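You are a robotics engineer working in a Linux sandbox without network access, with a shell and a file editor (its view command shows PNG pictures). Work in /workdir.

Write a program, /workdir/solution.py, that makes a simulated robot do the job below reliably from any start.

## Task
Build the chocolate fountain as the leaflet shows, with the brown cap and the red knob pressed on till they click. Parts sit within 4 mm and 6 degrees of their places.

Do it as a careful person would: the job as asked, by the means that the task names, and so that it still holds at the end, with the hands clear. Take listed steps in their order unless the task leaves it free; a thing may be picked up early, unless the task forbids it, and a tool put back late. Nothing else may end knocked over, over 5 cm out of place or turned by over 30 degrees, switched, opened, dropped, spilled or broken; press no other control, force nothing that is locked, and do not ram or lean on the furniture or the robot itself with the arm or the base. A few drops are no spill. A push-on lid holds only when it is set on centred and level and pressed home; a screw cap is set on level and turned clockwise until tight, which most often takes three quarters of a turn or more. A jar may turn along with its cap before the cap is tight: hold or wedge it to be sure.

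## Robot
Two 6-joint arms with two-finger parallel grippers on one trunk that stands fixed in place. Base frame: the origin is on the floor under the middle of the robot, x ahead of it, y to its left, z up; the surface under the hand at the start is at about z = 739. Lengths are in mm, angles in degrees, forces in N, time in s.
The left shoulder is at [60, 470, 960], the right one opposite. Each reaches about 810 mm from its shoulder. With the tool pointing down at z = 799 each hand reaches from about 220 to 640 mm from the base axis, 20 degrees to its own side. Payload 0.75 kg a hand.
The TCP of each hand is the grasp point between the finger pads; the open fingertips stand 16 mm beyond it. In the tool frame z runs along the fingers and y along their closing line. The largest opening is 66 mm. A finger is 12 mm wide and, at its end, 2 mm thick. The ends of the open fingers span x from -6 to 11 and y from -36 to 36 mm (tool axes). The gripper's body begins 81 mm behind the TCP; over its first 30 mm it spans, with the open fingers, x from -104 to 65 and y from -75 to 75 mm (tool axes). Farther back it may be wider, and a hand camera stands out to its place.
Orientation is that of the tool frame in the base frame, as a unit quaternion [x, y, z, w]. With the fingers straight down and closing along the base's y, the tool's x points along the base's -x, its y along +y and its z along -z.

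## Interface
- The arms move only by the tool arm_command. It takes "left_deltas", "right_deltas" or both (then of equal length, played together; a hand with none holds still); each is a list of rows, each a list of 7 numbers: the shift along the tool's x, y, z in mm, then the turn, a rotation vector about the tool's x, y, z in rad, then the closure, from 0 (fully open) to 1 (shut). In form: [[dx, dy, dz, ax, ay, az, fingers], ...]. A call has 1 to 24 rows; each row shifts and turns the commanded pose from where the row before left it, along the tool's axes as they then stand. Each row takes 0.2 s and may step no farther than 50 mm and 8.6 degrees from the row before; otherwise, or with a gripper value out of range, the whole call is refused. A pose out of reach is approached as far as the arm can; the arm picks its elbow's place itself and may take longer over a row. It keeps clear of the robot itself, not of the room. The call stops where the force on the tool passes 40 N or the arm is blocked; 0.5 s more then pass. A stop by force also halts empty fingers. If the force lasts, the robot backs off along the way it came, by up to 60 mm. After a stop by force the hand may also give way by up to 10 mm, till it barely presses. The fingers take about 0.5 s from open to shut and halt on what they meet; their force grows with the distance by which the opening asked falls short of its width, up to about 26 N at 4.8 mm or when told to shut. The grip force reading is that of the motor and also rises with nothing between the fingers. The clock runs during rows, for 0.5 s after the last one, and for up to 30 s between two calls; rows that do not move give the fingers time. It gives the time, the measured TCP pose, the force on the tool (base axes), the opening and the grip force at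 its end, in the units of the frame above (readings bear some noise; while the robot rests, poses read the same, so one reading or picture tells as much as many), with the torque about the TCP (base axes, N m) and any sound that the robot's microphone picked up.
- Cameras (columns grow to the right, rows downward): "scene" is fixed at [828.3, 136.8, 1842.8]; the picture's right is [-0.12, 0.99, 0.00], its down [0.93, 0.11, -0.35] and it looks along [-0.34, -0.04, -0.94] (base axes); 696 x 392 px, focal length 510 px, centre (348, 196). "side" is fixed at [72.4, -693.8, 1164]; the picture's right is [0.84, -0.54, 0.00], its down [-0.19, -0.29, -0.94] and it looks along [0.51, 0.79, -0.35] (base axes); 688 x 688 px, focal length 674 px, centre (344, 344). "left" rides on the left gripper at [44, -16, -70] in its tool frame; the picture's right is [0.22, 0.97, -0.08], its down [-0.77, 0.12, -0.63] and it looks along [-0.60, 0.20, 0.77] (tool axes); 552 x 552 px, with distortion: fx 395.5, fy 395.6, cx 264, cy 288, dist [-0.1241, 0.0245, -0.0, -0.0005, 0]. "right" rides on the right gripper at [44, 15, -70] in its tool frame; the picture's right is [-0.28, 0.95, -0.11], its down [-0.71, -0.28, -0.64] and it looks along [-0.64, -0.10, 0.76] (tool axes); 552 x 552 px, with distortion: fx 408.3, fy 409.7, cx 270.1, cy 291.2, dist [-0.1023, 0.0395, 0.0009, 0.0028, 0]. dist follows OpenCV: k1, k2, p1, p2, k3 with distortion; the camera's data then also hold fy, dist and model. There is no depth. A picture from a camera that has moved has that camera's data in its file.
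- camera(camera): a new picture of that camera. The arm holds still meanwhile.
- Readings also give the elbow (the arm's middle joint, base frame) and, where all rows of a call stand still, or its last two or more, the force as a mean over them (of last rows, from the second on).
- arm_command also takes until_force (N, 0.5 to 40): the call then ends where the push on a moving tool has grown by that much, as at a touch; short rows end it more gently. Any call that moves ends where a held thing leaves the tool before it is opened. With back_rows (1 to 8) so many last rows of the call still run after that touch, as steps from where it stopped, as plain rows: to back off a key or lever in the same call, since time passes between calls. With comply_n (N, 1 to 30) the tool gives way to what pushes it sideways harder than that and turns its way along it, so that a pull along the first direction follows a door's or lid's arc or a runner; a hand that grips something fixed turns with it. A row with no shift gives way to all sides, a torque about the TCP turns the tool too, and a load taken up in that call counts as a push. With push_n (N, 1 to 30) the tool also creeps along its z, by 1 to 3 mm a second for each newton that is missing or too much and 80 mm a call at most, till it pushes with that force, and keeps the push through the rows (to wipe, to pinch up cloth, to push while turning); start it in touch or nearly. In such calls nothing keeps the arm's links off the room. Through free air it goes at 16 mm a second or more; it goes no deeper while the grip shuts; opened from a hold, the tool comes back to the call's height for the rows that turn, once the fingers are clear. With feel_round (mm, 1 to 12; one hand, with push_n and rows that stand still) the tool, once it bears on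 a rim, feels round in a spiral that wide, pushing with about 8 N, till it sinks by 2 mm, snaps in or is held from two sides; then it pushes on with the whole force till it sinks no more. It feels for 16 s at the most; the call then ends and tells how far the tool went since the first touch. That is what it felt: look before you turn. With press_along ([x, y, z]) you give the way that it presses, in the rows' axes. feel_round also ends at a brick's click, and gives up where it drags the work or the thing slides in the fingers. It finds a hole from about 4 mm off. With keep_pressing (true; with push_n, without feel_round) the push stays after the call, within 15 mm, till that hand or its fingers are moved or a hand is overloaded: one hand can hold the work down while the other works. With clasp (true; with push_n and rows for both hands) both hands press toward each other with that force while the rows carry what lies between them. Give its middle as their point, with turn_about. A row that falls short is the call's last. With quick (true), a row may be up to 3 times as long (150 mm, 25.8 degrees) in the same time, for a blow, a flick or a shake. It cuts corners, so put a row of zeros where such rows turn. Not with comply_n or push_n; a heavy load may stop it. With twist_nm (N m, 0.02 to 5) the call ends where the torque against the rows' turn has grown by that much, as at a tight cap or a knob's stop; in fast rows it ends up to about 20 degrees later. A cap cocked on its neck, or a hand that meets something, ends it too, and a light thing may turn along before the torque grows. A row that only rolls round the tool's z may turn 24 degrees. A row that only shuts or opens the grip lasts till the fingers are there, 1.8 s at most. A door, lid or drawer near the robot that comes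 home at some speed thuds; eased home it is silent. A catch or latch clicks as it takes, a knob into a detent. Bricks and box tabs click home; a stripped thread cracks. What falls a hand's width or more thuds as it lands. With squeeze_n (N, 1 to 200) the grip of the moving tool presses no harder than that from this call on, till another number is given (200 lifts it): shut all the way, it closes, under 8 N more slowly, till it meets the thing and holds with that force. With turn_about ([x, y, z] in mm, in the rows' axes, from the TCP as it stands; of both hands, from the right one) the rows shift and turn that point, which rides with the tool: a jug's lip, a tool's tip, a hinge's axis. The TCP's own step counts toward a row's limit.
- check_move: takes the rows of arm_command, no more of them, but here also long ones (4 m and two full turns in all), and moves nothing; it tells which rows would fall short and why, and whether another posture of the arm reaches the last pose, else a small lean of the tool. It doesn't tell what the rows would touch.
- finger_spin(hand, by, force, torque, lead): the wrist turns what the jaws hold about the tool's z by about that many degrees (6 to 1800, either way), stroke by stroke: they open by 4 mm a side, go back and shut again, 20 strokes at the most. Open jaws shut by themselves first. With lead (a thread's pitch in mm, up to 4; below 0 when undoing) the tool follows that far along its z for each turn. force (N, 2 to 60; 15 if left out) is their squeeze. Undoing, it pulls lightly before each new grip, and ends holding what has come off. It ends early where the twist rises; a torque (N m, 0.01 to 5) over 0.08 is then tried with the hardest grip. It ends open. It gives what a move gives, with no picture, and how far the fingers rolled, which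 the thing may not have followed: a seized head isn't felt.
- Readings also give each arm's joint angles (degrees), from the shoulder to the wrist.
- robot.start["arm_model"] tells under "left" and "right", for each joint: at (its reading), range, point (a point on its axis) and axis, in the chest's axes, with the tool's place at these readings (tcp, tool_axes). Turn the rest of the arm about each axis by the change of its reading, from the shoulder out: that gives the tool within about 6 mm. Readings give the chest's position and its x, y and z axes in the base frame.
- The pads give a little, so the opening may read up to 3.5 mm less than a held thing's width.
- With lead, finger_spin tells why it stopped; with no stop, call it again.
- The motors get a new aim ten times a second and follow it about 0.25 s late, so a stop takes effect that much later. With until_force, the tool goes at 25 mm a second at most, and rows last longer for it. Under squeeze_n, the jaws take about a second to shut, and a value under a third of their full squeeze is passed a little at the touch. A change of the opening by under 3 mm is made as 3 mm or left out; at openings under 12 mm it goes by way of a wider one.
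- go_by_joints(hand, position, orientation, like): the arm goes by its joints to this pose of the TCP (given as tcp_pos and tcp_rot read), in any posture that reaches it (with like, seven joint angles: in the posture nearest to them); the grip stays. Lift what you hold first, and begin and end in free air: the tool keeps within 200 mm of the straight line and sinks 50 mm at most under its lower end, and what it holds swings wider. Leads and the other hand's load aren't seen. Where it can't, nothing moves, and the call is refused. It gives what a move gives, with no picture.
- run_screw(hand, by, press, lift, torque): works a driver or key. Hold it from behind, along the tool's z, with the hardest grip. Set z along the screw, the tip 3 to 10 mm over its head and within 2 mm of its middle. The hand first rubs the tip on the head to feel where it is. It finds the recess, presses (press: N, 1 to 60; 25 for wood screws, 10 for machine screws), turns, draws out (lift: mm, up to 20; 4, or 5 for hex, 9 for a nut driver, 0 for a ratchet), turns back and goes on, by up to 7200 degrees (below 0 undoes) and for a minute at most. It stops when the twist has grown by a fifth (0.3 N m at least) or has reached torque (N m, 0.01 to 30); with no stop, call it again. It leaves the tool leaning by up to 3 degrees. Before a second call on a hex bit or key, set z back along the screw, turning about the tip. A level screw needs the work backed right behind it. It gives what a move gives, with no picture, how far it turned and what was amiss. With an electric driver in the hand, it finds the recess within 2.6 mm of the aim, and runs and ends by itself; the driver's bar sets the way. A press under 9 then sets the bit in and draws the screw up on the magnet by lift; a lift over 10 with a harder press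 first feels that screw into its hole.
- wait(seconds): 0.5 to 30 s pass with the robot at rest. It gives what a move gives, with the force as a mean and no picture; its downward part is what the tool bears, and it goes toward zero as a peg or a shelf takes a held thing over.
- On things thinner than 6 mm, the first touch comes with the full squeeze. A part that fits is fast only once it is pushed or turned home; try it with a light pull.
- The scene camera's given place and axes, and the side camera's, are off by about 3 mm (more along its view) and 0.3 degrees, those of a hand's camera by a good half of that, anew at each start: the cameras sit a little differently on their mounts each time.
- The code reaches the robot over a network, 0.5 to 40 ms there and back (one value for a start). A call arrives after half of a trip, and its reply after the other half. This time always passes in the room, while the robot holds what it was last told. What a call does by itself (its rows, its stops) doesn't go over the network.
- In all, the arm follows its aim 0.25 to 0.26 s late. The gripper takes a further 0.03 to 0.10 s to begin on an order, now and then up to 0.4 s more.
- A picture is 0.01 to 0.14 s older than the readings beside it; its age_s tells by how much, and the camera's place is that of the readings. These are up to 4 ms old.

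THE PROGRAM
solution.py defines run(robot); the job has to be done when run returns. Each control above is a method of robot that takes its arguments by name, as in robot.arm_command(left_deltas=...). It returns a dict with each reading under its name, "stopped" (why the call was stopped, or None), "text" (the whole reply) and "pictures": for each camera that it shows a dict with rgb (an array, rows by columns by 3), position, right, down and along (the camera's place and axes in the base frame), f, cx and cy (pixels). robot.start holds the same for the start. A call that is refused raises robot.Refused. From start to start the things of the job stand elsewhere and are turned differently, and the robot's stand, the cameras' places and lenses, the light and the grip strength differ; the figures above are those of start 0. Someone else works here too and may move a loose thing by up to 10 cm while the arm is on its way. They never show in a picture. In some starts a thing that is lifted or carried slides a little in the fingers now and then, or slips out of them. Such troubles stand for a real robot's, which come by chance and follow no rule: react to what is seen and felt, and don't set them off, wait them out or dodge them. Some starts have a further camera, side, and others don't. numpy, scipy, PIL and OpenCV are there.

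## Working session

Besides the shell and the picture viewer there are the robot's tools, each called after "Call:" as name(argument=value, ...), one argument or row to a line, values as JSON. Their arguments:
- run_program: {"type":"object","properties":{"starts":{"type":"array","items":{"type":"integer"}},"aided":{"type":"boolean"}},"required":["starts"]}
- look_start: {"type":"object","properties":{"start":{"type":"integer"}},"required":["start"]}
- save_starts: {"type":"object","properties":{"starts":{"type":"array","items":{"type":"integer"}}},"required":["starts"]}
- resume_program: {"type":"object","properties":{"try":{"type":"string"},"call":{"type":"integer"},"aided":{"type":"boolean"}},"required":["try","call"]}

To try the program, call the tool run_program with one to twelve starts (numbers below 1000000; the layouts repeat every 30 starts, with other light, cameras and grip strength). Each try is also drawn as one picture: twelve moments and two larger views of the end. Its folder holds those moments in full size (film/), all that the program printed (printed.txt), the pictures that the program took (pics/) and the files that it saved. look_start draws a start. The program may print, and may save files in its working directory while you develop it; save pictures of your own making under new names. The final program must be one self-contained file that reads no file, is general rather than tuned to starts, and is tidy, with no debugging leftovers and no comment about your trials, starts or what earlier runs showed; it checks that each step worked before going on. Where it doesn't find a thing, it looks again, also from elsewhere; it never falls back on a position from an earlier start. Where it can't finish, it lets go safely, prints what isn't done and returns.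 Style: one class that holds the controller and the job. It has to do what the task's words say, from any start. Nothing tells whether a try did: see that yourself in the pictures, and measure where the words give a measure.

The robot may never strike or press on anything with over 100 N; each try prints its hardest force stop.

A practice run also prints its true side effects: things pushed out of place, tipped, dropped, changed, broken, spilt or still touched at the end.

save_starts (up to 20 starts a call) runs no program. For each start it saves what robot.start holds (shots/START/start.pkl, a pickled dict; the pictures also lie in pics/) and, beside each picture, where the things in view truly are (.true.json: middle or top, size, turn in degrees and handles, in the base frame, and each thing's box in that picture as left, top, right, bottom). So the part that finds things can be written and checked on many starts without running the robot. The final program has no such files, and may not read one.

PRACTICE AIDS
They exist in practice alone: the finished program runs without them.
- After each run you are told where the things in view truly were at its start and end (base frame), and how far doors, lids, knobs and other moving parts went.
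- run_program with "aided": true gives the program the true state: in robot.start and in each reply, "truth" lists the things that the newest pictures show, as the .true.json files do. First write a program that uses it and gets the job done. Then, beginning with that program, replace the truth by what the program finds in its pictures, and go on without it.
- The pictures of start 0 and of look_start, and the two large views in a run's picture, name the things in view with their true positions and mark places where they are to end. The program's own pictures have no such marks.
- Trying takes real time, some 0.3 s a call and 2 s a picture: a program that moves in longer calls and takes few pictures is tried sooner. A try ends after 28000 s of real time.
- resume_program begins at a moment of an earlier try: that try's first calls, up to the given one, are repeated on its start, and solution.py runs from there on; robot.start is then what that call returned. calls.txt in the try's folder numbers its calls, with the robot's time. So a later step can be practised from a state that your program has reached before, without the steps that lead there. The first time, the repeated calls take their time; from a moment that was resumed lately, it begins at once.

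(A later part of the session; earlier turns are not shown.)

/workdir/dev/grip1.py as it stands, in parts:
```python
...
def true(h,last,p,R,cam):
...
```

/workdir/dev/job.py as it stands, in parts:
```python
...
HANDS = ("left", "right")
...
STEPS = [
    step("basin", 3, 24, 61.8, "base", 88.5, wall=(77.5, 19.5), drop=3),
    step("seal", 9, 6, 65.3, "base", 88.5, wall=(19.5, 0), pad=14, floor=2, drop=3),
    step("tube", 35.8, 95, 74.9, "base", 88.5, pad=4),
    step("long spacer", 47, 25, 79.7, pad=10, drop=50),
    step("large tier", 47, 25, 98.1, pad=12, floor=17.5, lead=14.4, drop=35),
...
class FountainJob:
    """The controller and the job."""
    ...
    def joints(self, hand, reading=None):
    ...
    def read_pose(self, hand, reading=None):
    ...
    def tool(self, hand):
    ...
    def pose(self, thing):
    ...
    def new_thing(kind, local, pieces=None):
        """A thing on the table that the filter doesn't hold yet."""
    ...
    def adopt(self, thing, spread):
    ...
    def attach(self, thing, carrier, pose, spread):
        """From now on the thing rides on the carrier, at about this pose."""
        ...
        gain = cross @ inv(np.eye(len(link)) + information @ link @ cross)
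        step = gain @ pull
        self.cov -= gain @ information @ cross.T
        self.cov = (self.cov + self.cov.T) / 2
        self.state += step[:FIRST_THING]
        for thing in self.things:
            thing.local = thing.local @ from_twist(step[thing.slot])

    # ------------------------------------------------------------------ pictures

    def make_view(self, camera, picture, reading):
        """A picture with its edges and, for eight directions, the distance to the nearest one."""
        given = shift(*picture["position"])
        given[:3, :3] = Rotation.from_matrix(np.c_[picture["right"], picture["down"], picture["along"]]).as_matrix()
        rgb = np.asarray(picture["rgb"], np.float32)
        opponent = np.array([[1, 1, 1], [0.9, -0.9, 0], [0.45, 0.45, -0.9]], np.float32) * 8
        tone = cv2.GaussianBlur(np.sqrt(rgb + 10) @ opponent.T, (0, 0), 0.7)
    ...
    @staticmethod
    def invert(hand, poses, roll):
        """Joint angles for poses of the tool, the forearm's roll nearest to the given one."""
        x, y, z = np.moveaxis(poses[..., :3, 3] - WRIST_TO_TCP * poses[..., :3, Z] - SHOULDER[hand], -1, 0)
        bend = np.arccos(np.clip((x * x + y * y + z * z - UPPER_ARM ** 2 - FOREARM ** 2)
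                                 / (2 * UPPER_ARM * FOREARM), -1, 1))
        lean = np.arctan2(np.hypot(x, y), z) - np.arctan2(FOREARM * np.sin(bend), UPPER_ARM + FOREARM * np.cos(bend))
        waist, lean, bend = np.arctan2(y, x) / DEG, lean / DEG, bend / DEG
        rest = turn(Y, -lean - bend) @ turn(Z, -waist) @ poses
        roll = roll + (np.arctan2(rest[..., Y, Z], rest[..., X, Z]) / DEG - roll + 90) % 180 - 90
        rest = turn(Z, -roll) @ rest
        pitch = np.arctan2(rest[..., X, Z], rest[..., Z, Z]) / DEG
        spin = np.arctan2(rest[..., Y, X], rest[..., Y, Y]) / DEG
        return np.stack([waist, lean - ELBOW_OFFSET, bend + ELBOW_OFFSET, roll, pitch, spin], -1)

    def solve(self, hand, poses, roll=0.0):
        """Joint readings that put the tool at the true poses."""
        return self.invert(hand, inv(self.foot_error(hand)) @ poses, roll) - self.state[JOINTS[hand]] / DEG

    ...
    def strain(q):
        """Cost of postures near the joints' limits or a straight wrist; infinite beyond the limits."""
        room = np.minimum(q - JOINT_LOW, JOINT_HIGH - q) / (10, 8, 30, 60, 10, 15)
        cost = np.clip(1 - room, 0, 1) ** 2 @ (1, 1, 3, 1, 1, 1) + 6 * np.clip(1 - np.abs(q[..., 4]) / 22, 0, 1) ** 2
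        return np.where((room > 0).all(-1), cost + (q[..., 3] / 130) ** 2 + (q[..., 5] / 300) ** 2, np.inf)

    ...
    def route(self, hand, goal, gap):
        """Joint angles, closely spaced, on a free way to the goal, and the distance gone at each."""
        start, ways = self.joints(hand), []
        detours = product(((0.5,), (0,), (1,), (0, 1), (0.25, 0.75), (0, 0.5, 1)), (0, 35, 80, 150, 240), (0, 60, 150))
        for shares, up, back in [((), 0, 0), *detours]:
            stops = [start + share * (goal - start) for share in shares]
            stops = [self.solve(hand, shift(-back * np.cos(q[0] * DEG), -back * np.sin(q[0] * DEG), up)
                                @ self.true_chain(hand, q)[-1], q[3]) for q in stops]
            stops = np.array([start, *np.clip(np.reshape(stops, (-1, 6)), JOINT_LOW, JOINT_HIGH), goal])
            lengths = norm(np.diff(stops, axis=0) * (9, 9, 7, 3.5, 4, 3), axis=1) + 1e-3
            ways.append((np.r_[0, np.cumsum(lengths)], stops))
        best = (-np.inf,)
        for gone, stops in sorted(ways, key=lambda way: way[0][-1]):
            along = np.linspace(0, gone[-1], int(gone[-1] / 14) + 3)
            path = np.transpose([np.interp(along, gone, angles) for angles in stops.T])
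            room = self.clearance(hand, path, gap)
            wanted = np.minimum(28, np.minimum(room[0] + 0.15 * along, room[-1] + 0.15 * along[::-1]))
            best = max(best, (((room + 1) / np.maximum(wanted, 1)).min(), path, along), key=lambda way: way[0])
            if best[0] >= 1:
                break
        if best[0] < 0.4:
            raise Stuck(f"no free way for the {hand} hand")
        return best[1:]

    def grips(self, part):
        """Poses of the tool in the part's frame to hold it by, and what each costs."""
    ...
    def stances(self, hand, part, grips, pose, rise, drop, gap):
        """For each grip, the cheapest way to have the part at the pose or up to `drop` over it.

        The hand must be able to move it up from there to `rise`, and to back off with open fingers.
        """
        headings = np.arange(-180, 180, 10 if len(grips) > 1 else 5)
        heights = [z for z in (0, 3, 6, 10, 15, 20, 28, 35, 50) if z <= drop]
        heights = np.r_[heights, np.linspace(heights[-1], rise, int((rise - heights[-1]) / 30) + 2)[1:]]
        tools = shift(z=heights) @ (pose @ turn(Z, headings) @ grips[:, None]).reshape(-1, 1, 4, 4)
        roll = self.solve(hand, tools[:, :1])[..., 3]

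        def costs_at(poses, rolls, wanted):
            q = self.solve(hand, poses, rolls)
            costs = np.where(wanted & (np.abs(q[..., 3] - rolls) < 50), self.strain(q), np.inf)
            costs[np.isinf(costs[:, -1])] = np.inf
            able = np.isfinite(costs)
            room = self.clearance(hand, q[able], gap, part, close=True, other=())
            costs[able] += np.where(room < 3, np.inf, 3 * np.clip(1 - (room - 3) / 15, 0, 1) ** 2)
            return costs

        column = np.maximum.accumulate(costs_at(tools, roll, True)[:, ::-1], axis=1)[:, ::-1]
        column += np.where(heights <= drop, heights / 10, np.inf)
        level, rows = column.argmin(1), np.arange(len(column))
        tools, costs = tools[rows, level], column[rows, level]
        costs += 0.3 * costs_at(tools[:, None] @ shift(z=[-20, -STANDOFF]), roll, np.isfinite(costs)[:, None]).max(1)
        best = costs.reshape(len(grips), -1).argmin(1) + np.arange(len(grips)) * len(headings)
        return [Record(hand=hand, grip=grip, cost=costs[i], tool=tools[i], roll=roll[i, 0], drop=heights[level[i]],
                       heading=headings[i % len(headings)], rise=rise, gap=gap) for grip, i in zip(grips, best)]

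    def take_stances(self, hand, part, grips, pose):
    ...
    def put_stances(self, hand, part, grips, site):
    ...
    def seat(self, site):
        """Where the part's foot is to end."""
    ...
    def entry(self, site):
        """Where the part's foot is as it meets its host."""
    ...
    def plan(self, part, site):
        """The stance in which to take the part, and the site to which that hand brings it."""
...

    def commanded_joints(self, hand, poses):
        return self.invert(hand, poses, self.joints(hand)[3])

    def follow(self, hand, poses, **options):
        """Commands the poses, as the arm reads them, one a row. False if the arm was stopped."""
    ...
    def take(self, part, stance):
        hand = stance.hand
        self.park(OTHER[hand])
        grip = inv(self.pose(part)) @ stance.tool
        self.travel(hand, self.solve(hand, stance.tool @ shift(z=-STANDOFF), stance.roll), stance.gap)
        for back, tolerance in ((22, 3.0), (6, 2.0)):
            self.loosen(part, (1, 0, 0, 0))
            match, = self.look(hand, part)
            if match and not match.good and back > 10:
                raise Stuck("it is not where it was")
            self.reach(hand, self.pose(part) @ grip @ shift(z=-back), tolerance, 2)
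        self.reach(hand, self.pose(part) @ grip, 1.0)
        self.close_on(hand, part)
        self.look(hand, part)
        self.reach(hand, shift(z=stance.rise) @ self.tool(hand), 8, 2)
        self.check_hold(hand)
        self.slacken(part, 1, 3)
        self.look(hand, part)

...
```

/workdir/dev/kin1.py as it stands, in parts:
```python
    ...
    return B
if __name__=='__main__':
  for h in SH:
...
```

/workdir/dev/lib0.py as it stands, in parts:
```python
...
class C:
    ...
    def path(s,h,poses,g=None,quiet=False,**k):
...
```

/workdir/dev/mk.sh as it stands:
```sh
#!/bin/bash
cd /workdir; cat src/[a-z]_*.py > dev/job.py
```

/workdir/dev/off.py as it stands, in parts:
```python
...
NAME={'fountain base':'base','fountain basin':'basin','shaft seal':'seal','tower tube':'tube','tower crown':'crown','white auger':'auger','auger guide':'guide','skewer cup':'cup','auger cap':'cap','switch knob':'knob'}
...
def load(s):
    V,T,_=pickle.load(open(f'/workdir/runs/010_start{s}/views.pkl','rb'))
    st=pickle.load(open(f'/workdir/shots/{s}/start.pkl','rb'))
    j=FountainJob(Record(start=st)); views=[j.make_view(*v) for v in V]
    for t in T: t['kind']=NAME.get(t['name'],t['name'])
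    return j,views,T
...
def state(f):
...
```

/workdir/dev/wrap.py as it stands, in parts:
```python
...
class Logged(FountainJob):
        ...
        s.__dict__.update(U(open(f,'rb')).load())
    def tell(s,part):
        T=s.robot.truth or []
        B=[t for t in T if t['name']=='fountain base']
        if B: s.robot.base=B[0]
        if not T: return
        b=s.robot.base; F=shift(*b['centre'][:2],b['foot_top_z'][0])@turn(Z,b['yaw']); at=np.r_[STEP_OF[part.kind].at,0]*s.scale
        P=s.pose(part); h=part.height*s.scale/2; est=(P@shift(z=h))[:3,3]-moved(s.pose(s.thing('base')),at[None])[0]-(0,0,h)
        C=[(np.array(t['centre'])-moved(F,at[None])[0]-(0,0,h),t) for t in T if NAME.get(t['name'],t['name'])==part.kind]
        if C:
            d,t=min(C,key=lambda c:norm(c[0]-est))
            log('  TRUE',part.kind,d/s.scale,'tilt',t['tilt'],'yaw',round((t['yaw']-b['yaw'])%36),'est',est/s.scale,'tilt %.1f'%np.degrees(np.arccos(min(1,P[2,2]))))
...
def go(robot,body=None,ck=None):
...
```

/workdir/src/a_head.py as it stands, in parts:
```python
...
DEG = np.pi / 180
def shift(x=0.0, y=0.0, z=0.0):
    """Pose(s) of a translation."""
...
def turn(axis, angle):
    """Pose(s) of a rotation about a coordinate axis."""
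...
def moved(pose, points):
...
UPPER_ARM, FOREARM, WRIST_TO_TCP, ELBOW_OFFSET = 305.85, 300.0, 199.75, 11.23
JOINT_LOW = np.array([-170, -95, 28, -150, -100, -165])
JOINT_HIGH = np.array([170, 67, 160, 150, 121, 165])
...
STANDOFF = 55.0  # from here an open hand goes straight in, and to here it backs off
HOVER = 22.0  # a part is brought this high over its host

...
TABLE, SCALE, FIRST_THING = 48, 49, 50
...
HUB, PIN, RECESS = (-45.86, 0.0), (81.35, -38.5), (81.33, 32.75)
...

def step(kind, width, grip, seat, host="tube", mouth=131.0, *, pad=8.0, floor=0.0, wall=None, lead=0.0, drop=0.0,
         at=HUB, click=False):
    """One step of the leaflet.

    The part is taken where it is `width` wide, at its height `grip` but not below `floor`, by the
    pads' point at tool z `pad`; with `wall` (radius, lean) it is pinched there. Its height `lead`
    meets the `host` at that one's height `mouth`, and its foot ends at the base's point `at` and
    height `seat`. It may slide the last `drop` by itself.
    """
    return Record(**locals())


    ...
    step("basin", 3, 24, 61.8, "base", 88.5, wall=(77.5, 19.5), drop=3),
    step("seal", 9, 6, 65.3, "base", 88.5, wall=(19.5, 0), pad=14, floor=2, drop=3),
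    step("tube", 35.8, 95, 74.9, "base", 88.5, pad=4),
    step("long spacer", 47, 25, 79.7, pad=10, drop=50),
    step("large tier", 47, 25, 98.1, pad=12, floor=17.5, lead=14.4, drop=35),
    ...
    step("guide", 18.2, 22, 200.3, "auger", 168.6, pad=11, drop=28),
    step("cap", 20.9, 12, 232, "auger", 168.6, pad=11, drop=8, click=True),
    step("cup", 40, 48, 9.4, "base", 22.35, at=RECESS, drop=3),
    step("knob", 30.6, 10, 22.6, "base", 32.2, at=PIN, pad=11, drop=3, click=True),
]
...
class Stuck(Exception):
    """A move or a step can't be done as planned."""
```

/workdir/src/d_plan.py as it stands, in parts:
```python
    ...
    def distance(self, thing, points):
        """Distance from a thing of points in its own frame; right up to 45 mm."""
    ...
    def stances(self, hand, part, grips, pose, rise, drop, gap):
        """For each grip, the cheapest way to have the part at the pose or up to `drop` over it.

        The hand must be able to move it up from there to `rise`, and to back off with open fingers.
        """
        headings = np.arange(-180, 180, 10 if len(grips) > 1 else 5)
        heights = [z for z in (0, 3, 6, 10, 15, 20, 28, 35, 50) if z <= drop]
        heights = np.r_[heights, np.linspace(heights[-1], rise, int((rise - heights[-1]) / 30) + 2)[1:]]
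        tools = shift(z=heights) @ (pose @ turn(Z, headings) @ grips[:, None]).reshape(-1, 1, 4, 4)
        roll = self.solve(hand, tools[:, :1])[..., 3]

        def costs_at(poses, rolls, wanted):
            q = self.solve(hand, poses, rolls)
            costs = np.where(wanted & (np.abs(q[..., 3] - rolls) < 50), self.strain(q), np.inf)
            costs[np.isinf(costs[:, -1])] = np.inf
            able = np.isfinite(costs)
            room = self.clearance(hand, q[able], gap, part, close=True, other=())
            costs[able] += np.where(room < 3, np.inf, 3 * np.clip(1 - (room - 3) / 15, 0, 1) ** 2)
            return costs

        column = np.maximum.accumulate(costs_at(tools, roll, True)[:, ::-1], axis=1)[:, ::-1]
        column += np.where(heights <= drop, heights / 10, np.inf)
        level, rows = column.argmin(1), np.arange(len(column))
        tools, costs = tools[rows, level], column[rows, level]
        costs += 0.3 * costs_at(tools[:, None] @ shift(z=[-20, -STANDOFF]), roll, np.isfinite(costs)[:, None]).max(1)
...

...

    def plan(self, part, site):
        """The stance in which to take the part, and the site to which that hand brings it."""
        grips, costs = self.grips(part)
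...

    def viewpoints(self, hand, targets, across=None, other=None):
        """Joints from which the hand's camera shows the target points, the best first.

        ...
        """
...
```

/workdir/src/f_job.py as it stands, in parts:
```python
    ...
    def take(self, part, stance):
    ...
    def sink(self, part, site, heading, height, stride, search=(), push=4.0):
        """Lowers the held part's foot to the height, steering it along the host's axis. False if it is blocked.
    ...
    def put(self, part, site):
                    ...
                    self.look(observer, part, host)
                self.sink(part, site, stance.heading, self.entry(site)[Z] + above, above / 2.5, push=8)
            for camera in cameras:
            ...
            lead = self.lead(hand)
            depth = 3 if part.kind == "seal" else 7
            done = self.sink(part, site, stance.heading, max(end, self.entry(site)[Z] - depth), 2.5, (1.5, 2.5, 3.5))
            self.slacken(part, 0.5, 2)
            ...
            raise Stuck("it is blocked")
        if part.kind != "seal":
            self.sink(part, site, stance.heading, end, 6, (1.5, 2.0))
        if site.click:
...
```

Call:
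run_program(
  starts=[2,3],
  aided=true,
)

```text
start 2: the program ran to its end; ended at 117 s after 86 calls; force stops 0; side effects: none; picture: runs/022_start2/film.png
truly, at the start (base frame, mm): fountain base middle [463.0, -12.0, 788.0], turned -180.0 degrees; fountain basin middle [417.0, 218.0, 761.0], turned -169.0 degrees; shaft seal middle [278.0, 436.0, 749.0], turned 39.0 degrees; tower tube middle [573.0, 245.0, 809.0], turned 10.0 degrees; long spacer middle [409.0, 426.0, 761.0], turned -147.0 degrees; large tier middle [456.0, -260.0, 758.0], turned -110.0 degrees; short spacer middle [588.0, 442.0, 756.0], turned -38.0 degrees; medium tier middle [391.0, -410.0, 758.0], turned 159.0 degrees; short spacer middle [665.0, 243.0, 756.0], turned -117.0 degrees; small tier middle [667.0, -382.0, 758.0], turned -42.0 degrees; tower crown middle [690.0, -492.0, 757.0], turned 53.0 degrees; white auger middle [559.0, 159.0, 834.0], turned 103.0 degrees; auger guide middle [290.0, -114.0, 759.0], turned -15.0 degrees; skewer cup middle [597.0, -217.0, 778.0], turned 22.0 degrees; auger cap middle [315.0, 9.0, 754.0], turned -1.0 degrees; switch knob middle [309.0, -172.0, 752.0], turned 27.0 degrees
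truly, at the end (base frame, mm): fountain base middle [463.0, -12.0, 788.0], turned -180.0 degrees; fountain basin middle [508.0, -13.0, 822.0], turned 114.0 degrees; shaft seal middle [278.0, 436.0, 749.0], turned 39.0 degrees; tower tube middle [573.0, 245.0, 809.0], turned 10.0 degrees; long spacer middle [409.0, 426.0, 761.0], turned -147.0 degrees; large tier middle [456.0, -260.0, 758.0], turned -110.0 degrees; short spacer middle [588.0, 442.0, 756.0], turned -38.0 degrees; medium tier middle [391.0, -410.0, 758.0], turned 159.0 degrees; short spacer middle [665.0, 243.0, 756.0], turned -117.0 degrees; small tier middle [667.0, -382.0, 758.0], turned -42.0 degrees; tower crown middle [690.0, -492.0, 757.0], turned 53.0 degrees; white auger middle [559.0, 159.0, 834.0], turned 103.0 degrees; auger guide middle [290.0, -114.0, 759.0], turned -15.0 degrees; skewer cup middle [597.0, -217.0, 778.0], turned 22.0 degrees; auger cap middle [315.0, 9.0, 754.0], turned -1.0 degrees; switch knob middle [309.0, -172.0, 752.0], turned 27.0 degrees
job.Stuck: no hand can bring it to its place

start 3: the program ran to its end; ended at 111 s after 89 calls; force stops 0; side effects: none; picture: runs/022_start3/film.png
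truly, at the start (base frame, mm): fountain base middle [450.0, 20.0, 775.0], turned -78.0 degrees; fountain basin middle [342.0, 251.0, 748.0], turned 1.0 degrees; shaft seal middle [452.0, 440.0, 737.0], turned 172.0 degrees; tower tube middle [617.0, 322.0, 795.0], turned 1.0 degrees; long spacer middle [380.0, 362.0, 748.0], turned 56.0 degrees; large tier middle [590.0, -291.0, 746.0], turned -143.0 degrees; short spacer middle [534.0, 263.0, 744.0], turned -106.0 degrees; medium tier middle [444.0, -261.0, 746.0], turned 15.0 degrees; short spacer middle [460.0, 182.0, 744.0], turned -73.0 degrees; small tier middle [586.0, -424.0, 746.0], turned -168.0 degrees; tower crown middle [477.0, -399.0, 744.0], turned -168.0 degrees; white auger middle [580.0, 182.0, 819.0], turned -29.0 degrees; auger guide middle [512.0, 363.0, 746.0], turned -19.0 degrees; skewer cup middle [717.0, -384.0, 765.0], turned -83.0 degrees; auger cap middle [313.0, -93.0, 742.0], turned 44.0 degrees; switch knob middle [576.0, 92.0, 740.0], turned -93.0 degrees
truly, at the end (base frame, mm): fountain base middle [450.0, 20.0, 775.0], turned -78.0 degrees; fountain basin middle [441.0, 63.0, 808.0], turned 32.0 degrees; shaft seal middle [452.0, 440.0, 737.0], turned 172.0 degrees; tower tube middle [617.0, 322.0, 795.0], turned 1.0 degrees; long spacer middle [380.0, 362.0, 748.0], turned 56.0 degrees; large tier middle [590.0, -291.0, 746.0], turned -143.0 degrees; short spacer middle [534.0, 263.0, 744.0], turned -106.0 degrees; medium tier middle [444.0, -261.0, 746.0], turned 15.0 degrees; short spacer middle [460.0, 182.0, 744.0], turned -73.0 degrees; small tier middle [586.0, -424.0, 746.0], turned -168.0 degrees; tower crown middle [477.0, -399.0, 744.0], turned -168.0 degrees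; white auger middle [580.0, 182.0, 819.0], turned -29.0 degrees; auger guide middle [512.0, 363.0, 746.0], turned -19.0 degrees; skewer cup middle [717.0, -384.0, 765.0], turned -83.0 degrees; auger cap middle [313.0, -93.0, 742.0], turned 44.0 degrees; switch knob middle [576.0, 92.0, 740.0], turned -93.0 degrees
job.Stuck: no hand can bring it to its place
```

```bash
cd /workdir/dev; export OMP_NUM_THREADS=1; cat > t19.py <<'E'
from off import *
j=state(sys.argv[1]); i=int(sys.argv[2]); part,site=j.parts[i],STEPS[i]
g,c=j.grips(part)
for h in HANDS:
    print(h,'take',np.array([s.cost for s in j.take_stances(h,part,g,j.pose(part))]))
    print(h,'put ',np.array([s.cost for s in j.put_stances(h,part,g,site)]))
print(j.seat(site),j.pose(j.parts[0])[:3,3],j.entry(site))
E
python3 t19.py ../runs/022_start3/end.pkl 1
```

```text
left take [0.07 0.06 0.01 0.   0.   0.   0.   0.   0.   0.   0.   0.   0.25 0.22 0.35 0.33 0.38 0.36]
left put  [inf inf inf inf inf inf inf inf inf inf inf inf inf inf inf inf inf inf]
right take [inf inf inf inf inf inf inf inf inf inf inf inf inf inf inf inf inf inf]
right put  [inf inf inf inf inf inf inf inf inf inf inf inf inf inf inf inf inf inf]
[435.92  61.47 795.34] [436.21  60.99 792.06] [435.92  61.47 817.75]
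```

```bash
cd /workdir; export OMP_NUM_THREADS=1; python3 - <<'E'
s=open('src/a_head.py').read()
s=s.replace('pad=14, floor=2, drop=3)','pad=14, floor=2, depth=3, drop=28)').replace('''lead=0.0, drop=0.0,
         at=HUB''','''lead=0.0, depth=7.0,
         drop=0.0, at=HUB''').replace('pad=11, drop=8, click','pad=11, depth=3, drop=8, click').replace('pad=11, drop=3, click','pad=11, depth=3, drop=3, click')
open('src/a_head.py','w').write(s)
s=open('src/f_job.py').read()
s=s.replace('''            depth = 3 if part.kind == "seal" else 7
''','').replace('max(end, self.entry(site)[Z] - depth)','self.entry(site)[Z] - site.depth').replace('''        if part.kind != "seal":
            self.sink(''','''        self.sink(''')
open('src/f_job.py','w').write(s)
E
dev/mk.sh; cd dev; python3 t19.py ../runs/022_start3/end.pkl 1 | grep put;  python3 t19.py ../runs/022_start2/end.pkl 1 | grep put; cd ..; ls runs/022_start2/ck runs/022_start3/ck
cat > dev/res.sh <<'E'
#!/bin/bash
# res.sh RUN CALL STEP : solution.py that goes on from a plan checkpoint
cd /workdir; dev/mk.sh
cat > solution.py <<F
import sys; sys.path.insert(0,'/workdir/dev')
from wrap import *
def run(robot): go(robot,lambda j: j.build($3),'/workdir/runs/$1/ck/$2.pkl')
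F
E
chmod +x dev/res.sh; python3 - <<'E'
s=open('/workdir/dev/wrap.py').read()
s=s.replace('''    def tell(s,part):''','''    def build(s,first,last=99):
        for part,entry in list(zip(s.parts,STEPS))[first:last]:
            if hasattr(s,'install'): s.install(part,entry); continue
            if part.carrier not in HANDS:
                stance,site=s.plan(part,entry); s.take(part,stance)
            s.put(part,entry)
    def tell(s,part):''')
open('/workdir/dev/wrap.py','w').write(s)
E
dev/res.sh 022_start2 86 1
```

```text
left put  [3.   3.02 2.95 2.95 2.93 2.91 2.9  2.9  2.83 2.83 2.8  2.8  2.8  2.8  2.8  2.8  3.09 3.07]
right put  [3.09 3.08 3.1  3.08 3.95 3.95  inf  inf  inf  inf  inf  inf 4.07 4.08 2.8  2.8  2.81 2.81]
left put  [3.08 3.1  3.09 3.1  4.11 4.17  inf  inf  inf  inf  inf  inf 4.29 4.29 2.8  2.8  2.8  2.81]
right put  [3.07 3.08 3.07 3.1  3.69 3.74  inf  inf  inf  inf  inf  inf 3.77 3.76 2.8  2.8  2.81 2.8 ]
runs/022_start2/ck:
42.pkl
54.pkl
86.pkl

runs/022_start3/ck:
42.pkl
58.pkl
89.pkl
```

Call:
resume_program(
  try="022_start2",
  call=86,
  aided=true,
)

```text
start 2: the program ran to its end; ended at 341 s after 188 calls; force stops 0; side effects: none; picture: runs/023_start2/film.png
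truly, at the start (base frame, mm): fountain base middle [463.0, -12.0, 788.0], turned -180.0 degrees; fountain basin middle [417.0, 218.0, 761.0], turned -169.0 degrees; shaft seal middle [278.0, 436.0, 749.0], turned 39.0 degrees; tower tube middle [573.0, 245.0, 809.0], turned 10.0 degrees; long spacer middle [409.0, 426.0, 761.0], turned -147.0 degrees; large tier middle [456.0, -260.0, 758.0], turned -110.0 degrees; short spacer middle [588.0, 442.0, 756.0], turned -38.0 degrees; medium tier middle [391.0, -410.0, 758.0], turned 159.0 degrees; short spacer middle [665.0, 243.0, 756.0], turned -117.0 degrees; small tier middle [667.0, -382.0, 758.0], turned -42.0 degrees; tower crown middle [690.0, -492.0, 757.0], turned 53.0 degrees; white auger middle [559.0, 159.0, 834.0], turned 103.0 degrees; auger guide middle [290.0, -114.0, 759.0], turned -15.0 degrees; skewer cup middle [597.0, -217.0, 778.0], turned 22.0 degrees; auger cap middle [315.0, 9.0, 754.0], turned -1.0 degrees; switch knob middle [309.0, -172.0, 752.0], turned 27.0 degrees
truly, at the end (base frame, mm): fountain base middle [463.0, -13.0, 788.0], turned -180.0 degrees; fountain basin middle [507.0, -13.0, 822.0], turned 114.0 degrees; shaft seal middle [508.0, -12.0, 814.0], turned -140.0 degrees; tower tube middle [509.0, -12.0, 884.0], turned 15.0 degrees; long spacer middle [510.0, -12.0, 840.0], turned -91.0 degrees; large tier middle [456.0, -260.0, 758.0], turned -110.0 degrees; short spacer middle [588.0, 442.0, 756.0], turned -38.0 degrees; medium tier middle [391.0, -410.0, 758.0], turned 159.0 degrees; short spacer middle [665.0, 243.0, 756.0], turned -117.0 degrees; small tier middle [667.0, -382.0, 758.0], turned -42.0 degrees; tower crown middle [690.0, -492.0, 757.0], turned 53.0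 degrees; white auger middle [559.0, 159.0, 834.0], turned 103.0 degrees; auger guide middle [290.0, -114.0, 759.0], turned -15.0 degrees; skewer cup middle [597.0, -217.0, 778.0], turned 22.0 degrees; auger cap middle [315.0, 9.0, 754.0], turned -1.0 degrees; switch knob middle [309.0, -172.0, 752.0], turned 27.0 degrees
job.Stuck: the right hand doesn't get to its goal
```

```bash
cd /workdir; python3 dev/lg.py 023:2 86; tail -14 runs/023_start2/log.txt | cut -c1-330
```

```text
TAKE @86 seal hand=left cost=0.00 roll=1.97 drop=0.00 heading=-20 rise=35 gap=35 tilt=-30 #89 l: seal 0.94 #92 l: seal 0.97 #96 l: seal 0.95 #98 l: seal 0.92
TRUE seal [-233.3 451.5 34.5] tilt 0 yaw 34 est [-238.2 449.6 33.7] tilt 0.1
PUT @98 seal seal #101 l: seal 0.89 #103 r: seal 0.89 #104 l: seal 0.90 (29.2|-2.,-1.2) (24.0|-1.,-1.) (21.4|-0.6,-0.5) (17.4|-0.2,0.9) (12.3|0.7,1.) #109 r: seal 0.83 #110 l: seal 0.83 (12.3|0.6,1.1) (8.6|0.,-0.1) (9.0|-1.,0.6) (7.0|-1.1,1.4) #114 r: seal 0.88 #115 l: seal 0.84 (6.9|-1.,1.3) (4.3|0.,0.4) (1.4|-0.1,0.2) (-0.8|-0.3,-0.) (-2.0|-0.5,0.3) #120 r: seal 0.86 #121 l: seal 0.87 (-2.1|-0.4,0.5) #126 r:  #126 l:  -> likeliest 0.85 -> seated False
TRUE seal [-0.5 -0. 85.9] tilt 1 yaw 4 est [-0.3 0.5 84.9] tilt 1.4
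TAMP @126 left seal seal
PRESS @133 left [502.4 -3.3 832.7] [-1.3 -0. 15.5] #154 r:  #154 l:  -> likeliest 0.89 -> seated True
TRUE seal [-0.5 1. 65.8] tilt 0 yaw 4 est [-0. 0.3 65.3] tilt 0.7
TRUE seal [-0.5 1. 65.8] tilt 0 yaw 4 est [-0. 0.3 65.3] tilt 0.7
TAKE @154 tube hand=left cost=0.24 roll=-46.84 drop=0.00 heading=-50 rise=35 gap=61.80 tilt=38 #158 l: tube 0.78 #161 l: tube 0.83 #168 l: tube 0.87 #171 l: tube 0.84
TRUE tube [64. 259. 34.3] tilt 0 yaw 10 est [60.7 259.8 34.4] tilt 0.3
PUT @171 tube tube #174 l: tube 0.90 #176 r: tube 0.68 sp1 su18 [2.3 -1.2 -0.] [-0.5 -0.7] #177 l: tube 0.82 (32.9|-1.8,1.) (22.6|0.1,-1.) (17.8|0.1,-1.2) (10.6|0.4,-1.3) #181 r: tube 0.56 #182 l: tube 0.54 #184 r: tube 0.82 (10.1|0.4,-1.3) (10.4|-0.1,-0.4) (7.7|-1.2,-0.2) (4.0|-0.3,-0.3) #188 r: tube 0.82 #189 l: tube 0.66 (4.0|-0.3,-0.2) (2.4|0.2,-0.1) (-0.4|-0.3,0.4) (-2.9|0.1,0.8) (-3.3|-0.3,1.1) (-6.0|0.3,-0.4) #195 r: tube 0.84 #196 l: tube 0.84 (-5.9|0.4,-0.5) (-8.9|0.,-0.) (-13.4|1.,-1.) #203 r:  #203 l:  -> likeliest 0.76 -> seated True
TRUE tube [-1.5 -0. 75.7] tilt 0 yaw 15 est [-0.6 -0.5 74.9] tilt 0.2
TRUE tube [-1.5 -0. 75.7] tilt 0 yaw 15 est [-0.6 -0.5 74.9] tilt 0.2
TAKE @203 long spacer hand=left cost=0.41 roll=-33.70 drop=0.00 heading=-120 rise=35 gap=66.00 tilt=45 #207 l: long spacer 0.94 #209 l: long spacer 0.92 #213 l: long spacer 0.89 #215 l: long spacer 0.89
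TRUE long spacer [-101.3 442.7 32.] tilt 0 yaw 32 est [-105.9 441. 32.2] tilt 0.4
PUT @215 long spacer long spacer #218 l: long spacer 0.89; tube - #220 r: long spacer 0.81; tube 0.64 #221 l: long spacer 0.86; tube - (27.9|1.3,-0.9) (25.5|0.5,0.4) (20.7|0.4,0.1) (14.9|-0.4,0.8) (15.0|-0.6,1.5) (8.0|1.5,-0.6) #227 r: long spacer 0.77; tube 0.69 #228 l: long spacer 0.83; tube - (7.8|1.6,-0.4) (6.0|1.,-0.1) #230 r: long spacer 0.81; tube 0.69 #231 l: long spacer 0.80; tube - (5.9|1.,-0.) (6.5|-0.8,-0.1) (6.0|-2.3,0.7) J (1.6|-0.1,-0.3) (1.5|-0.2,0.1) (-0.8|0.6,-0.3) (-3.0|1.,-0.2) (-7.7|0.5,0.3) #240 r: long spacer 0.81; tube 0.68 #241 l: long spacer 0.85 sp1 su11 [0.1 -0. 0.5] [0.5 -0.4]; tube - (-7.4|-0.1,-0.3) (-11.3|-0.2,-0.2) (-19.6|-0.3,-0.6) (-24.7|0.2,-0.7) (-29.4|-0.7,0.2) (-38.8|0.,-1.) (-48.9|0.5,-1.1) (-49.2|-0.2,-0.4) J (-52.2|0.3,0.1) (-53.7|0.3,0.3) J (-58.3|-0.,-1.5) (-60.7|-0.4,-0.4) (-65.9|-1.2,-0.2) (-74.9|1.6,-0.7) (-77.2|-1.,0.6) (-86.9|0.6,-0.1) (-90.4|0.1,1.2) (-95.2|-0.9,0.2) (-101.6|-0.9,0.5) (-107.5|-0.6,0.5) (-114.2|0.9,-0.) (-118.9|-0.1,-0.2) (-124.8|0.1,-0.2) #270 r: tube 0.68 #270 l: tube 0.78 -> likeliest 0.77 -> seated True
TRUE long spacer [1.5 1. 80.4] tilt 0 yaw 17 est [1.1 0.1 80.] tilt 0.0
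TRUE long spacer [1.5 1. 80.4] tilt 0 yaw 17 est [1.1 0.1 80.] tilt 0.0
TAKE @270 large tier hand=right cost=0.35 roll=45.71 drop=0.00 heading=10 rise=35 gap=66.00 tilt=45 <#272 gap 66.1 0.0 right hand out of reach, approached as far as the arm can: row 9 (row 9: the arm can't take that pose from thi> <#273 gap 66.1 0.1 right hand out of reach, approached as far as the arm can: row 2 (row 2: the arm can't take that pose from thi> <#274 gap 66.1 0.0 right hand out of reach, approached as far as the arm can: row 1 (row 1: the arm can't take that pose from thi>
STUCK in travel the right hand doesn't get to its goal
STUCK in take the right hand doesn't get to its goal
Stuck("the right hand doesn't get to its goal")
END calls 274 t 341.1
  TRUE long spacer [ 1.5  1.  80.4] tilt 0 yaw 17 est [ 1.1  0.1 80. ] tilt 0.0
PLAN @270 large tier large tier
  -> plan (hand=right cost=0.35 roll=45.71 drop=0.00 heading=10 rise=35 gap=66.00 tilt=45, large tier)
TAKE @270 large tier hand=right cost=0.35 roll=45.71 drop=0.00 heading=10 rise=35 gap=66.00 tilt=45
  TRAVEL @270 left [ -9.1 -29.7 127.3  -0.7  79.9  -5.6] 66.00
   #271 t337 l 18r [ 265.4  430.4 1017.8] F [ 3.2 -1.   1.2] gap 65.8 0.1   
  TRAVEL @271 right [ 40.8  17.7 135.2  55.7 -23.  -34.4] 66.00
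   #272 t339 r 13r [ 416.7 -136.6  885.5] F [1.  0.1 0.7] gap 66.1 0.0   right hand out of reach, approached as far as the arm can: row 9 (row 9: the arm can't take that pose from this posture; short by 25.0 mm and 4.0 degrees)
   #273 t340 r 6r [ 416.4 -143.3  880.7] F [ 2.3  2.4 -1. ] gap 66.1 0.1   right hand out of reach, approached as far as the arm can: row 2 (row 2: the arm can't take that pose from this posture; short by 16.0 mm and 3.0 degrees)
   #274 t341 r 6r [ 416.6 -146.3  878.4] F [ 2.9  1.9 -1.8] gap 66.1 0.0   right hand out of reach, approached as far as the arm can: row 1 (row 1: the arm can't take that pose from this posture; short by 3.0 mm and 1.0 degrees)
  STUCK in travel the right hand doesn't get to its goal
  STUCK in take the right hand doesn't get to its goal
Stuck("the right hand doesn't get to its goal")
END calls 274 t 341.1
```

```bash
cd /workdir; export OMP_NUM_THREADS=1; cat dev/t8.py; ls shots/0 shots/0/pics; python3 - <<'E'
import re
s=open('src/d_plan.py').read()
s=s.replace('''    def invert(hand, poses, roll):
        """Joint angles for poses of the tool, the forearm's roll nearest to the given one."""''','''    def invert(hand, poses):
        """Joint angles for poses of the tool."""''')
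s=s.replace("roll = roll + (np.arctan2(rest[..., Y, Z], rest[..., X, Z]) / DEG - roll + 90) % 180 - 90","roll = np.arctan2(rest[..., Y, Z], rest[..., X, Z]) / DEG")
s=s.replace("def solve(self, hand, poses, roll=0.0):","def solve(self, hand, poses):").replace("@ poses, roll) -","@ poses) -")
s=s.replace("[-1], q[3]) for q in stops]","[-1]) for q in stops]")
s=s.replace('''        roll = self.solve(hand, tools[:, :1])[..., 3]

        def costs_at(poses, rolls, wanted):
            q = self.solve(hand, poses, rolls)
            costs = np.where(wanted & (np.abs(q[..., 3] - rolls) < 50), self.strain(q), np.inf)''','''
        def costs_at(poses, wanted):
            q = self.solve(hand, poses)
            costs = np.where(wanted, self.strain(q), np.inf)''')
s=s.replace("costs_at(tools, roll, True)","costs_at(tools, True)").replace("-STANDOFF]), roll, np","-STANDOFF]), np").replace(" roll=roll[i, 0],","")
open('src/d_plan.py','w').write(s)
s=open('src/e_move.py').read()
s=s.replace('''    def commanded_joints(self, hand, poses):
        return self.invert(hand, poses, self.joints(hand)[3])

''','').replace('commanded_joints','invert')
open('src/e_move.py','w').write(s)
s=open('src/f_job.py').read().replace(', stance.roll)',')')
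open('src/f_job.py','w').write(s)
s=open('src/a_head.py').read().replace('-150, -100, -165','-150, 8, -165').replace('65.3, "base"','65.5, "base"').replace('74.9','75.2').replace('79.7, pad','80.1, pad')
open('src/a_head.py','w').write(s)
s=open('src/d_plan.py').read()
s=s.replace('''        """Cost of postures near the joints' limits or a straight wrist; infinite beyond the limits."""
        room = np.minimum(q - JOINT_LOW, JOINT_HIGH - q) / (10, 8, 30, 60, 10, 15)
        cost = np.clip(1 - room, 0, 1) ** 2 @ (1, 1, 3, 1, 1, 1) + 6 * np.clip(1 - np.abs(q[..., 4]) / 22, 0, 1) ** 2''','''        """Cost of postures near the joints' limits; infinite beyond them."""
        room = np.minimum(q - JOINT_LOW, JOINT_HIGH - q) / (10, 8, 30, 60, 16, 15)
        cost = np.clip(1 - room, 0, 1) ** 2 @ (1, 1, 3, 1, 2, 1)''')
open('src/d_plan.py','w').write(s)
E
dev/mk.sh; grep -n roll dev/job.py; python3 -c "
import json;d=json.load(open('/workdir/shots/0/pics/000_scene.true.json'));print(str(d)[:600])"
```

```text
from off import *
for s in map(int,sys.argv[1:]):
    j=pickle.load(open(f'tmp/map{s}.pkl','rb')); free=list(j.things); print('start',s)
    for e in STEPS:
        part=free.pop([t.kind for t in free].index(e.kind)); t0=time.time()
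        try:
            st,site=j.plan(part,e); put,=j.put_stances(st.hand,part,st.grip[None],e)
            print('  %-13s'%e.kind,j.pose(part)[:2,3].round(),st.hand,'tilt',np.degrees(np.arctan2(st.grip[0,2],-st.grip[2,2])).round(),'head',st.heading,put.heading,'cost %.1f %.1f'%(st.cost,put.cost),'drop',put.drop,'%.1fs'%(time.time()-t0))
        except Stuck as x: print('  %-13s'%e.kind,j.pose(part)[:2,3].round(),x,'%.1fs'%(time.time()-t0))
        j.attach(part,j.thing('base'),shift(*j.seat(e)),(1,1,1,0))
shots/0:
pics
start.pkl

shots/0/pics:
000_left.json
000_left.png
000_left.true.json
000_right.json
000_right.png
000_right.true.json
000_scene.json
000_scene.png
000_scene.true.json
000_side.json
000_side.png
000_side.true.json
253:    """The controller and the job."""
976:        roll = np.arctan2(rest[..., Y, Z], rest[..., X, Z]) / DEG
977:        rest = turn(Z, -roll) @ rest
980:        return np.stack([waist, lean - ELBOW_OFFSET, bend + ELBOW_OFFSET, roll, pitch, spin], -1)
{'time_s': 0.0, 'things': [{'name': 'fountain base', 'centre': [491.0, 108.0, 783.0], 'size': [235.0, 144.0, 88.0], 'yaw': -77.0, 'tilt': 0, 'foot_top_z': [739.0, 827.0], 'box': [298, 185, 411, 260]}, {'name': 'fountain basin', 'centre': [398.0, 323.0, 756.0], 'size': [161.0, 165.0, 33.0], 'yaw': -71.0, 'tilt': 0, 'foot_top_z': [739.0, 772.0], 'box': [417, 157, 490, 226]}, {'name': 'shaft seal', 'centre': [386.0, 601.0, 744.0], 'size': [46.0, 48.0, 10.0], 'yaw': -80.0, 'tilt': 0, 'foot_top_z': [739.0, 749.0], 'box': [562, 193, 585, 214]}, {'name': 'tower tube', 'centre': [534.0, 437.0, 804.0],
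```

```bash
cd /workdir; export OMP_NUM_THREADS=1; python3 - <<'E'
s=open('src/d_plan.py').read()
a=s.index('    def plan(self'); b=s.index('    def viewpoints(')
s=s[:a]+'''    def free_spots(self, part):
        """Poses on the table with room round the part, those in easy reach of both hands first."""
        spots = np.array(list(product(range(250, 611, 30), range(-330, 331, 30), (self.table,))))
        disc = turn(Z, np.arange(0, 360, 20))[:, None, :3, X] * np.linspace(0, part.radius + 20, 6)[:, None]
        for thing in self.things:
            if thing is not part:
                points = moved(inv(self.pose(thing)), spots[:, None] + disc.reshape(-1, 3) + (0, 0, 8))
                spots = spots[self.distance(thing, points).min(1) > 10]
        return shift(*spots[np.argsort(norm((spots[:, :2] - (330, 0)) * (1, 0.7), axis=1))].T)

    def plan(self, part, site):
        """The stance in which to take the part and, if it can't go straight to its site, a spot to put it on."""
        grips, costs = self.grips(part)

        def cheapest(takes, puts):
            return min(((cost + take.cost + put.cost, take) for cost, take, put in zip(np.tile(costs, 2), takes, puts)),
                       key=lambda option: option[0])

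        def at(pose):
            return [stance for hand in HANDS for stance in self.take_stances(hand, part, grips, pose)]

        takes = at(self.pose(part))
        puts = [stance for hand in HANDS for stance in self.put_stances(hand, part, grips, site)]
        best = *cheapest(takes, puts), None
        for count, spot in enumerate(self.free_spots(part)[:60]):
            if best[0] < RELAY_COST + 1 + count / 3:
                break
            halfway = at(spot)
            (first, take), (second, _) = cheapest(takes, halfway), cheapest(halfway, puts)
            best = min(best, (RELAY_COST + first + second, take, spot), key=lambda option: option[0])
        if np.isinf(best[0]):
            raise Stuck("no hand can bring it to its place")
        return best[1:]

'''+s[b:]
s=s.replace('''        column += np.where(heights <= drop, heights / 10, np.inf)''','''        column += np.where(heights <= drop, heights / 20, np.inf)''')
open('src/d_plan.py','w').write(s)
s=open('src/a_head.py').read().replace('''HOVER = 22.0 ''','''RELAY_COST = 5.0  # what setting a part down and taking it anew weighs against strained postures
HOVER = 22.0 ''')
open('src/a_head.py','w').write(s)
E
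dev/mk.sh; cat > dev/t8.py <<'E'
from off import *
import json,os
def world(s):
    st=pickle.load(open(f'/workdir/shots/{s}/start.pkl','rb')); j=FountainJob(Record(start=st)); T={}
    for f in glob.glob(f'/workdir/shots/{s}/pics/*.true.json'):
        for t in json.load(open(f))['things']: T[tuple(t['centre'])]=t
    T=list(T.values())
    for h in HANDS: j.mounts[h]=inv(j.read_pose(h))@j.make_view(h,st['pictures'][h],st).given
    j.state[TABLE]=min(t['foot_top_z'][0] for t in T); j.state[SCALE]=[t for t in T if 'base' in t['name']][0]['size'][0]/235.5
    for t in T:
        k=NAME.get(t['name'],t['name']); L=shift(*t['centre'][:2])@turn(Z,t['yaw'])
        if k=='auger': j.adopt(j.new_thing('block',L),(1,0,0,0)); L=L@shift(z=6)
        j.adopt(j.new_thing(k,L),(1,0,0,0))
    if os.path.exists(f'/workdir/tmp/map{s}.pkl'):
        l=pickle.load(open(f'/workdir/tmp/map{s}.pkl','rb')).thing('leaflet'); j.adopt(l,(0,0,0,0))
    return j
if __name__=='__main__':
  for s in map(int,sys.argv[1:]):
    j=world(s); free=list(j.things); out='%2d'%s; t0=time.time()
    for e in STEPS:
        if e.kind not in [t.kind for t in free]: out+=' ?'+e.kind; continue
        part=free.pop([t.kind for t in free].index(e.kind))
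        try:
            out+=' '
            for _ in range(3):
                st,spot=j.plan(part,e)
                if spot is None: break
                out+='[%s %s>%d,%d]'%(e.kind,st.hand[0],*spot[:2,3]); j.attach(part,None,spot,(1,0,0,0))
            put,=j.put_stances(st.hand,part,st.grip[None],e)
            out+='%s%d'%(st.hand[0],np.degrees(np.arctan2(st.grip[0,2],-st.grip[2,2])))+('!%.0f'%(st.cost+put.cost) if st.cost+put.cost>3 else '')+('d%d'%put.drop if put.drop and e.kind!='seal' else '')
        except Stuck as x: out+='FAIL %s%s'%(e.kind,j.pose(part)[:2,3].round())
        j.attach(part,j.thing('base'),shift(*j.seat(e)),(1,1,1,0))
    print(out,'%.0fs'%(time.time()-t0),flush=True)
E
cd dev; python3 t8.py $(seq 0 14) > ../tmp/p1.txt & python3 t8.py $(seq 15 29) > ../tmp/p2.txt; wait; cat ../tmp/p1.txt ../tmp/p2.txt
```

```text
 0 l0 l0 l15 [long spacer r>340,-60]l45 [large tier r>280,-90]l22d15 l7d3 [medium tier r>370,-60]l22 l29 [small tier r>340,-60]l15 l15 l29 FAIL guide[603. 123.] l15 r45 r22d3 21s
 1 l-21 l-40 l52 r45 r37d6 l45!4 r29 r29 r29 r29 l67d3 l52!4d15 r37 [cup r>310,-30]l29 FAIL knob[415. 357.] 14s
 2 l0 l-30 l37 l45 r45 l37 r37 l37 r37 r37 l52 r37d15 r29 r15 r22d3 5s
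 3 l0 l0 l15 l45 r37d6 l22 r37 l22 r37 r37 l29 l15d15 l22 r29 FAIL knob[576.  92.] 15s
 4 l0 l20 l29 l45 r45 l29d3 r37 l29 r37 r37 l45 r37d15 FAIL cap[600.   4.] r22 r22d3 15s
 5 l0 l-10 l22 r45 r37d6 l22 r29 l22 r29 l22 l45 l29d15 FAIL cap[574. -51.] r15 r22d3 18s
 6 l0 l-19 l29 l45 r37d10 r29d3 r29 l37 r29 l37 l52 r37d15 r29 r15 r15d3 7s
 7 l0 l20 l29 r37d28 r45 r37 r37 l29 r37 l29 l45 l37d15 FAIL cap[627.  47.] r29 r15d3 17s
 8 l0 l20 l29 l45 r37d6 l29 r29 r29 r29 FAIL crown[737. 215.] l52d3 r37d15 r37 r15 r22d3 13s
 9 l0 l20 l29 l45 r52 l29 r52 [short spacer r>310,0]l29 r52 l29 l52 l37d15 l37 r52 r29d3 5s
10 l0 l0 l22 l45 r45 l15d3 r37 l15 r37 r37 l60d3 l22d15 r37!4 r37 r22d3 7s
11 l0 l-19 l37 l45 r45 r37 r37 l37 r37 l37 l52 l37d15 r37 r52!4d3 [knob r>340,0]l22d3 6s
12 l0 l-10 l15 l37!4d28 l22d15 l7d3 [medium tier r>310,-60]l15 l15 [small tier r>310,-60]l15 [crown r>310,0]l15 l22 l7d15 l15 r29 l15d3 12s
13 l0 l-30 l37 l45 r52 l37 r52 l37 r52 r52 l52 l45d15 l45 r37 r29d3 4s
14 l0 l-10 l15 l45 r45 l22 r45 l15 r45 r45 l37 l22d15 l22 r37 r29d3 6s
15 l0 l-19 l29 l45 r37d10 r29 r29 l29 r29 l29 l60d3 r37d15 l29 r15 r15d3 7s
16 l0 l40 l45 l45 r45 l45 r45 r45 r52 l45 l60 l45d10 r45 r29 [knob l>340,0]r22d3 4s
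17 l0 l0 l15 l45 l45 r45 r52 l15 r52 FAIL crown[600.  34.] l37 l22d15 l29 r22 l45d3 14s
18 l0 l20 l22 l45 r37d10 l22 r37 l29 r37 l29 l45 l29d15 r37!4 r15 r22d3 6s
19 l0 l0 l15 r45 r45 l7 l37 l-15 r45 l15 l15 l45!4d15 l15 r29 l-37!3d3 8s
20 l0 l0 l15 l45 l45 l15d6 r52 l45!5 r52 FAIL crown[618. 104.] l37 r52!4d15 l22 r29 l37d3 16s
21 l0 l9 l15 l45 l45 [short spacer r>340,0]l22d3 [medium tier r>340,0]l15 l22 [small tier r>340,0]l15 l15 l29 l22d15 l37 FAIL cup[ 675. -225.] FAIL knob[544. -45.] 29s
22 l0 l9 l15 l45 r45 r37 r37 l29 r37 l15 l37 l22d15 l22 r60!4 r22d3 7s
23 l0 l9 l37 l22d35 r52 l22d3 r52 FAIL short spacer[790. 451.] r52 l22 l45 l37d15 l37 r22 r37d3 15s
24 l0 l-10 l29 l45 r45 l22 r45 l15 r45 l29 l22 l15d15 l15 l52!4 FAIL knob[286.  95.] 18s
25 l0 l9 l22 l45 r45 l22d3 r37 r37 r37 l29 l45 l29d15 l29 r37 [knob l>340,0]r22d3 7s
26 r21 [seal l>310,0]r9 l67!4 [long spacer l>310,30]r45 r22d10 r22 r22 [short spacer l>340,0]r22 r22 r22 [auger l>340,0]r37 [guide l>340,0]r29d15 r22 r29 [knob r>340,0]l29d3 9s
27 l0 l29 l37 r45 r22d15 r-37 r22 l37 r15 l37 l52 l45d15 FAIL cap[561. -30.] r15 r-7d3 14s
28 l0 l0 l15 l45 l22d10 l7 [medium tier r>340,-90]l22 l29 [small tier r>340,-60]l15 l37 l15 l29d15 [cap r>310,-30]l15 r37 r22d3 11s
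29 l0 l-19 l15 l45 l22d15 r45 r45 l-7 r45 l22 l22 l-44!6d15 l22 [cup r>340,-30]l15 FAIL knob[292.  98.] 21s
```

```bash
cd /workdir/dev; export OMP_NUM_THREADS=1; cat > t20.py <<'E'
from t8 import *
for a in sys.argv[1:]:
    s,i,*sk=map(int,a.split(':')); j=world(s); free=list(j.things); parts=[free.pop([t.kind for t in free].index(e.kind)) for e in STEPS]
    for k,(p,e) in enumerate(zip(parts[:i],STEPS)):
        if k not in sk: j.attach(p,j.thing('base'),shift(*j.seat(e)),(1,1,1,0))
    part,site=parts[i],STEPS[i]; g,c=j.grips(part); til=np.degrees(np.arctan2(g[:,0,2],-g[:,2,2])).round()
    f=lambda S:' '.join('%d:%.0f'%(t,x.cost) for t,x in zip(til,S) if x.cost<99)
    print(a,site.kind,'at',j.pose(part)[:2,3],'seat',j.seat(site)[:2].round(),'hub',j.seat(STEPS[0])[:2].round())
    for h in HANDS: print('  ',h,'take',f(j.take_stances(h,part,g,j.pose(part))),'| put',f(j.put_stances(h,part,g,site)))
E
python3 t20.py 1:14 1:14:13 21:13 21:14:13 24:14 24:14:13 29:14 29:14:13 23:7 26:10; python3 -c "
import pickle;s=pickle.load(open('/workdir/shots/0/start.pkl','rb'));print([j['range'] for j in s['arm_model']['left']['joints']])"
```

```text
1:14 knob at [415. 357.] seat [619.  30.] hub [534. -68.]
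   left take -38:0 -30:0 -22:0 -15:0 -7:0 0:0 7:0 15:0 23:0 30:0 38:0 45:2 | put 
   right take  | put 
1:14:13 knob at [415. 357.] seat [619.  30.] hub [534. -68.]
   left take -38:0 -30:0 -22:0 -15:0 -7:0 0:0 7:0 15:0 23:0 30:0 38:0 45:2 | put -52:2 -45:1 45:2 53:5
   right take  | put 
21:13 cup at [ 675. -225.] seat [631.  90.] hub [506. 137.]
   left take  | put 
   right take -52:0 -45:0 -38:0 -30:0 -22:2 23:1 30:0 38:0 45:0 53:0 60:1 68:3 | put 
21:14:13 knob at [544. -45.] seat [589.  31.] hub [506. 137.]
   left take  | put 
   right take -38:0 -30:0 -22:1 -15:4 23:0 30:0 38:0 45:1 | put -52:3 -45:4 53:2 60:3
24:14 knob at [286.  95.] seat [544.  87.] hub [418. 128.]
   left take -38:1 -30:1 -22:2 -15:2 -7:1 0:3 7:3 15:1 23:3 30:3 38:3 | put 
   right take -38:1 -30:1 -22:4 15:2 23:2 30:3 38:3 45:4 | put 
24:14:13 knob at [286.  95.] seat [544.  87.] hub [418. 128.]
   left take -38:1 -30:1 -22:2 -15:2 -7:1 0:3 7:3 15:1 23:3 30:3 38:3 | put 
   right take -38:1 -30:1 -22:4 15:2 23:2 30:3 38:3 45:4 | put 
29:14 knob at [292.  98.] seat [534.  97.] hub [400. 125.]
   left take  | put 
   right take  | put 
29:14:13 knob at [292.  98.] seat [534.  97.] hub [400. 125.]
   left take  | put -52:4 -45:3 -38:4
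   right take  | put 
23:7 short spacer at [790. 451.] seat [511.  90.] hub [511.  90.]
   left take  | put -60:0 -52:0 -45:0 -38:0 -30:0 -22:0 -15:2 15:1 23:0 30:0 38:0 45:0 53:0 60:0 68:1 75:1 83:1 90:2
   right take  | put -60:0 -52:1 -45:4 53:1 60:0 68:1 75:1 83:1 90:2
26:10 auger at [665. 116.] seat [ 547. -137.] hub [ 547. -137.]
   left take -60:0 -52:0 -45:1 45:1 53:0 60:0 68:1 75:1 83:1 90:1 | put 
   right take  | put -60:1 -52:1 -45:0 -38:1 -30:3 30:3 38:0 45:0 53:0 60:1 68:1 75:1 83:1 90:2Traceback (most recent call last):
  File "<string>", line 2, in <module>
    import pickle;s=pickle.load(open('/workdir/shots/0/start.pkl','rb'));print([j['range'] for j in s['arm_model']['left']['joints']])
                                                                                                    ~~~~~~~~~~~~~~~~~~~~~~^^^^^^^^^^
KeyError: 'joints'
```

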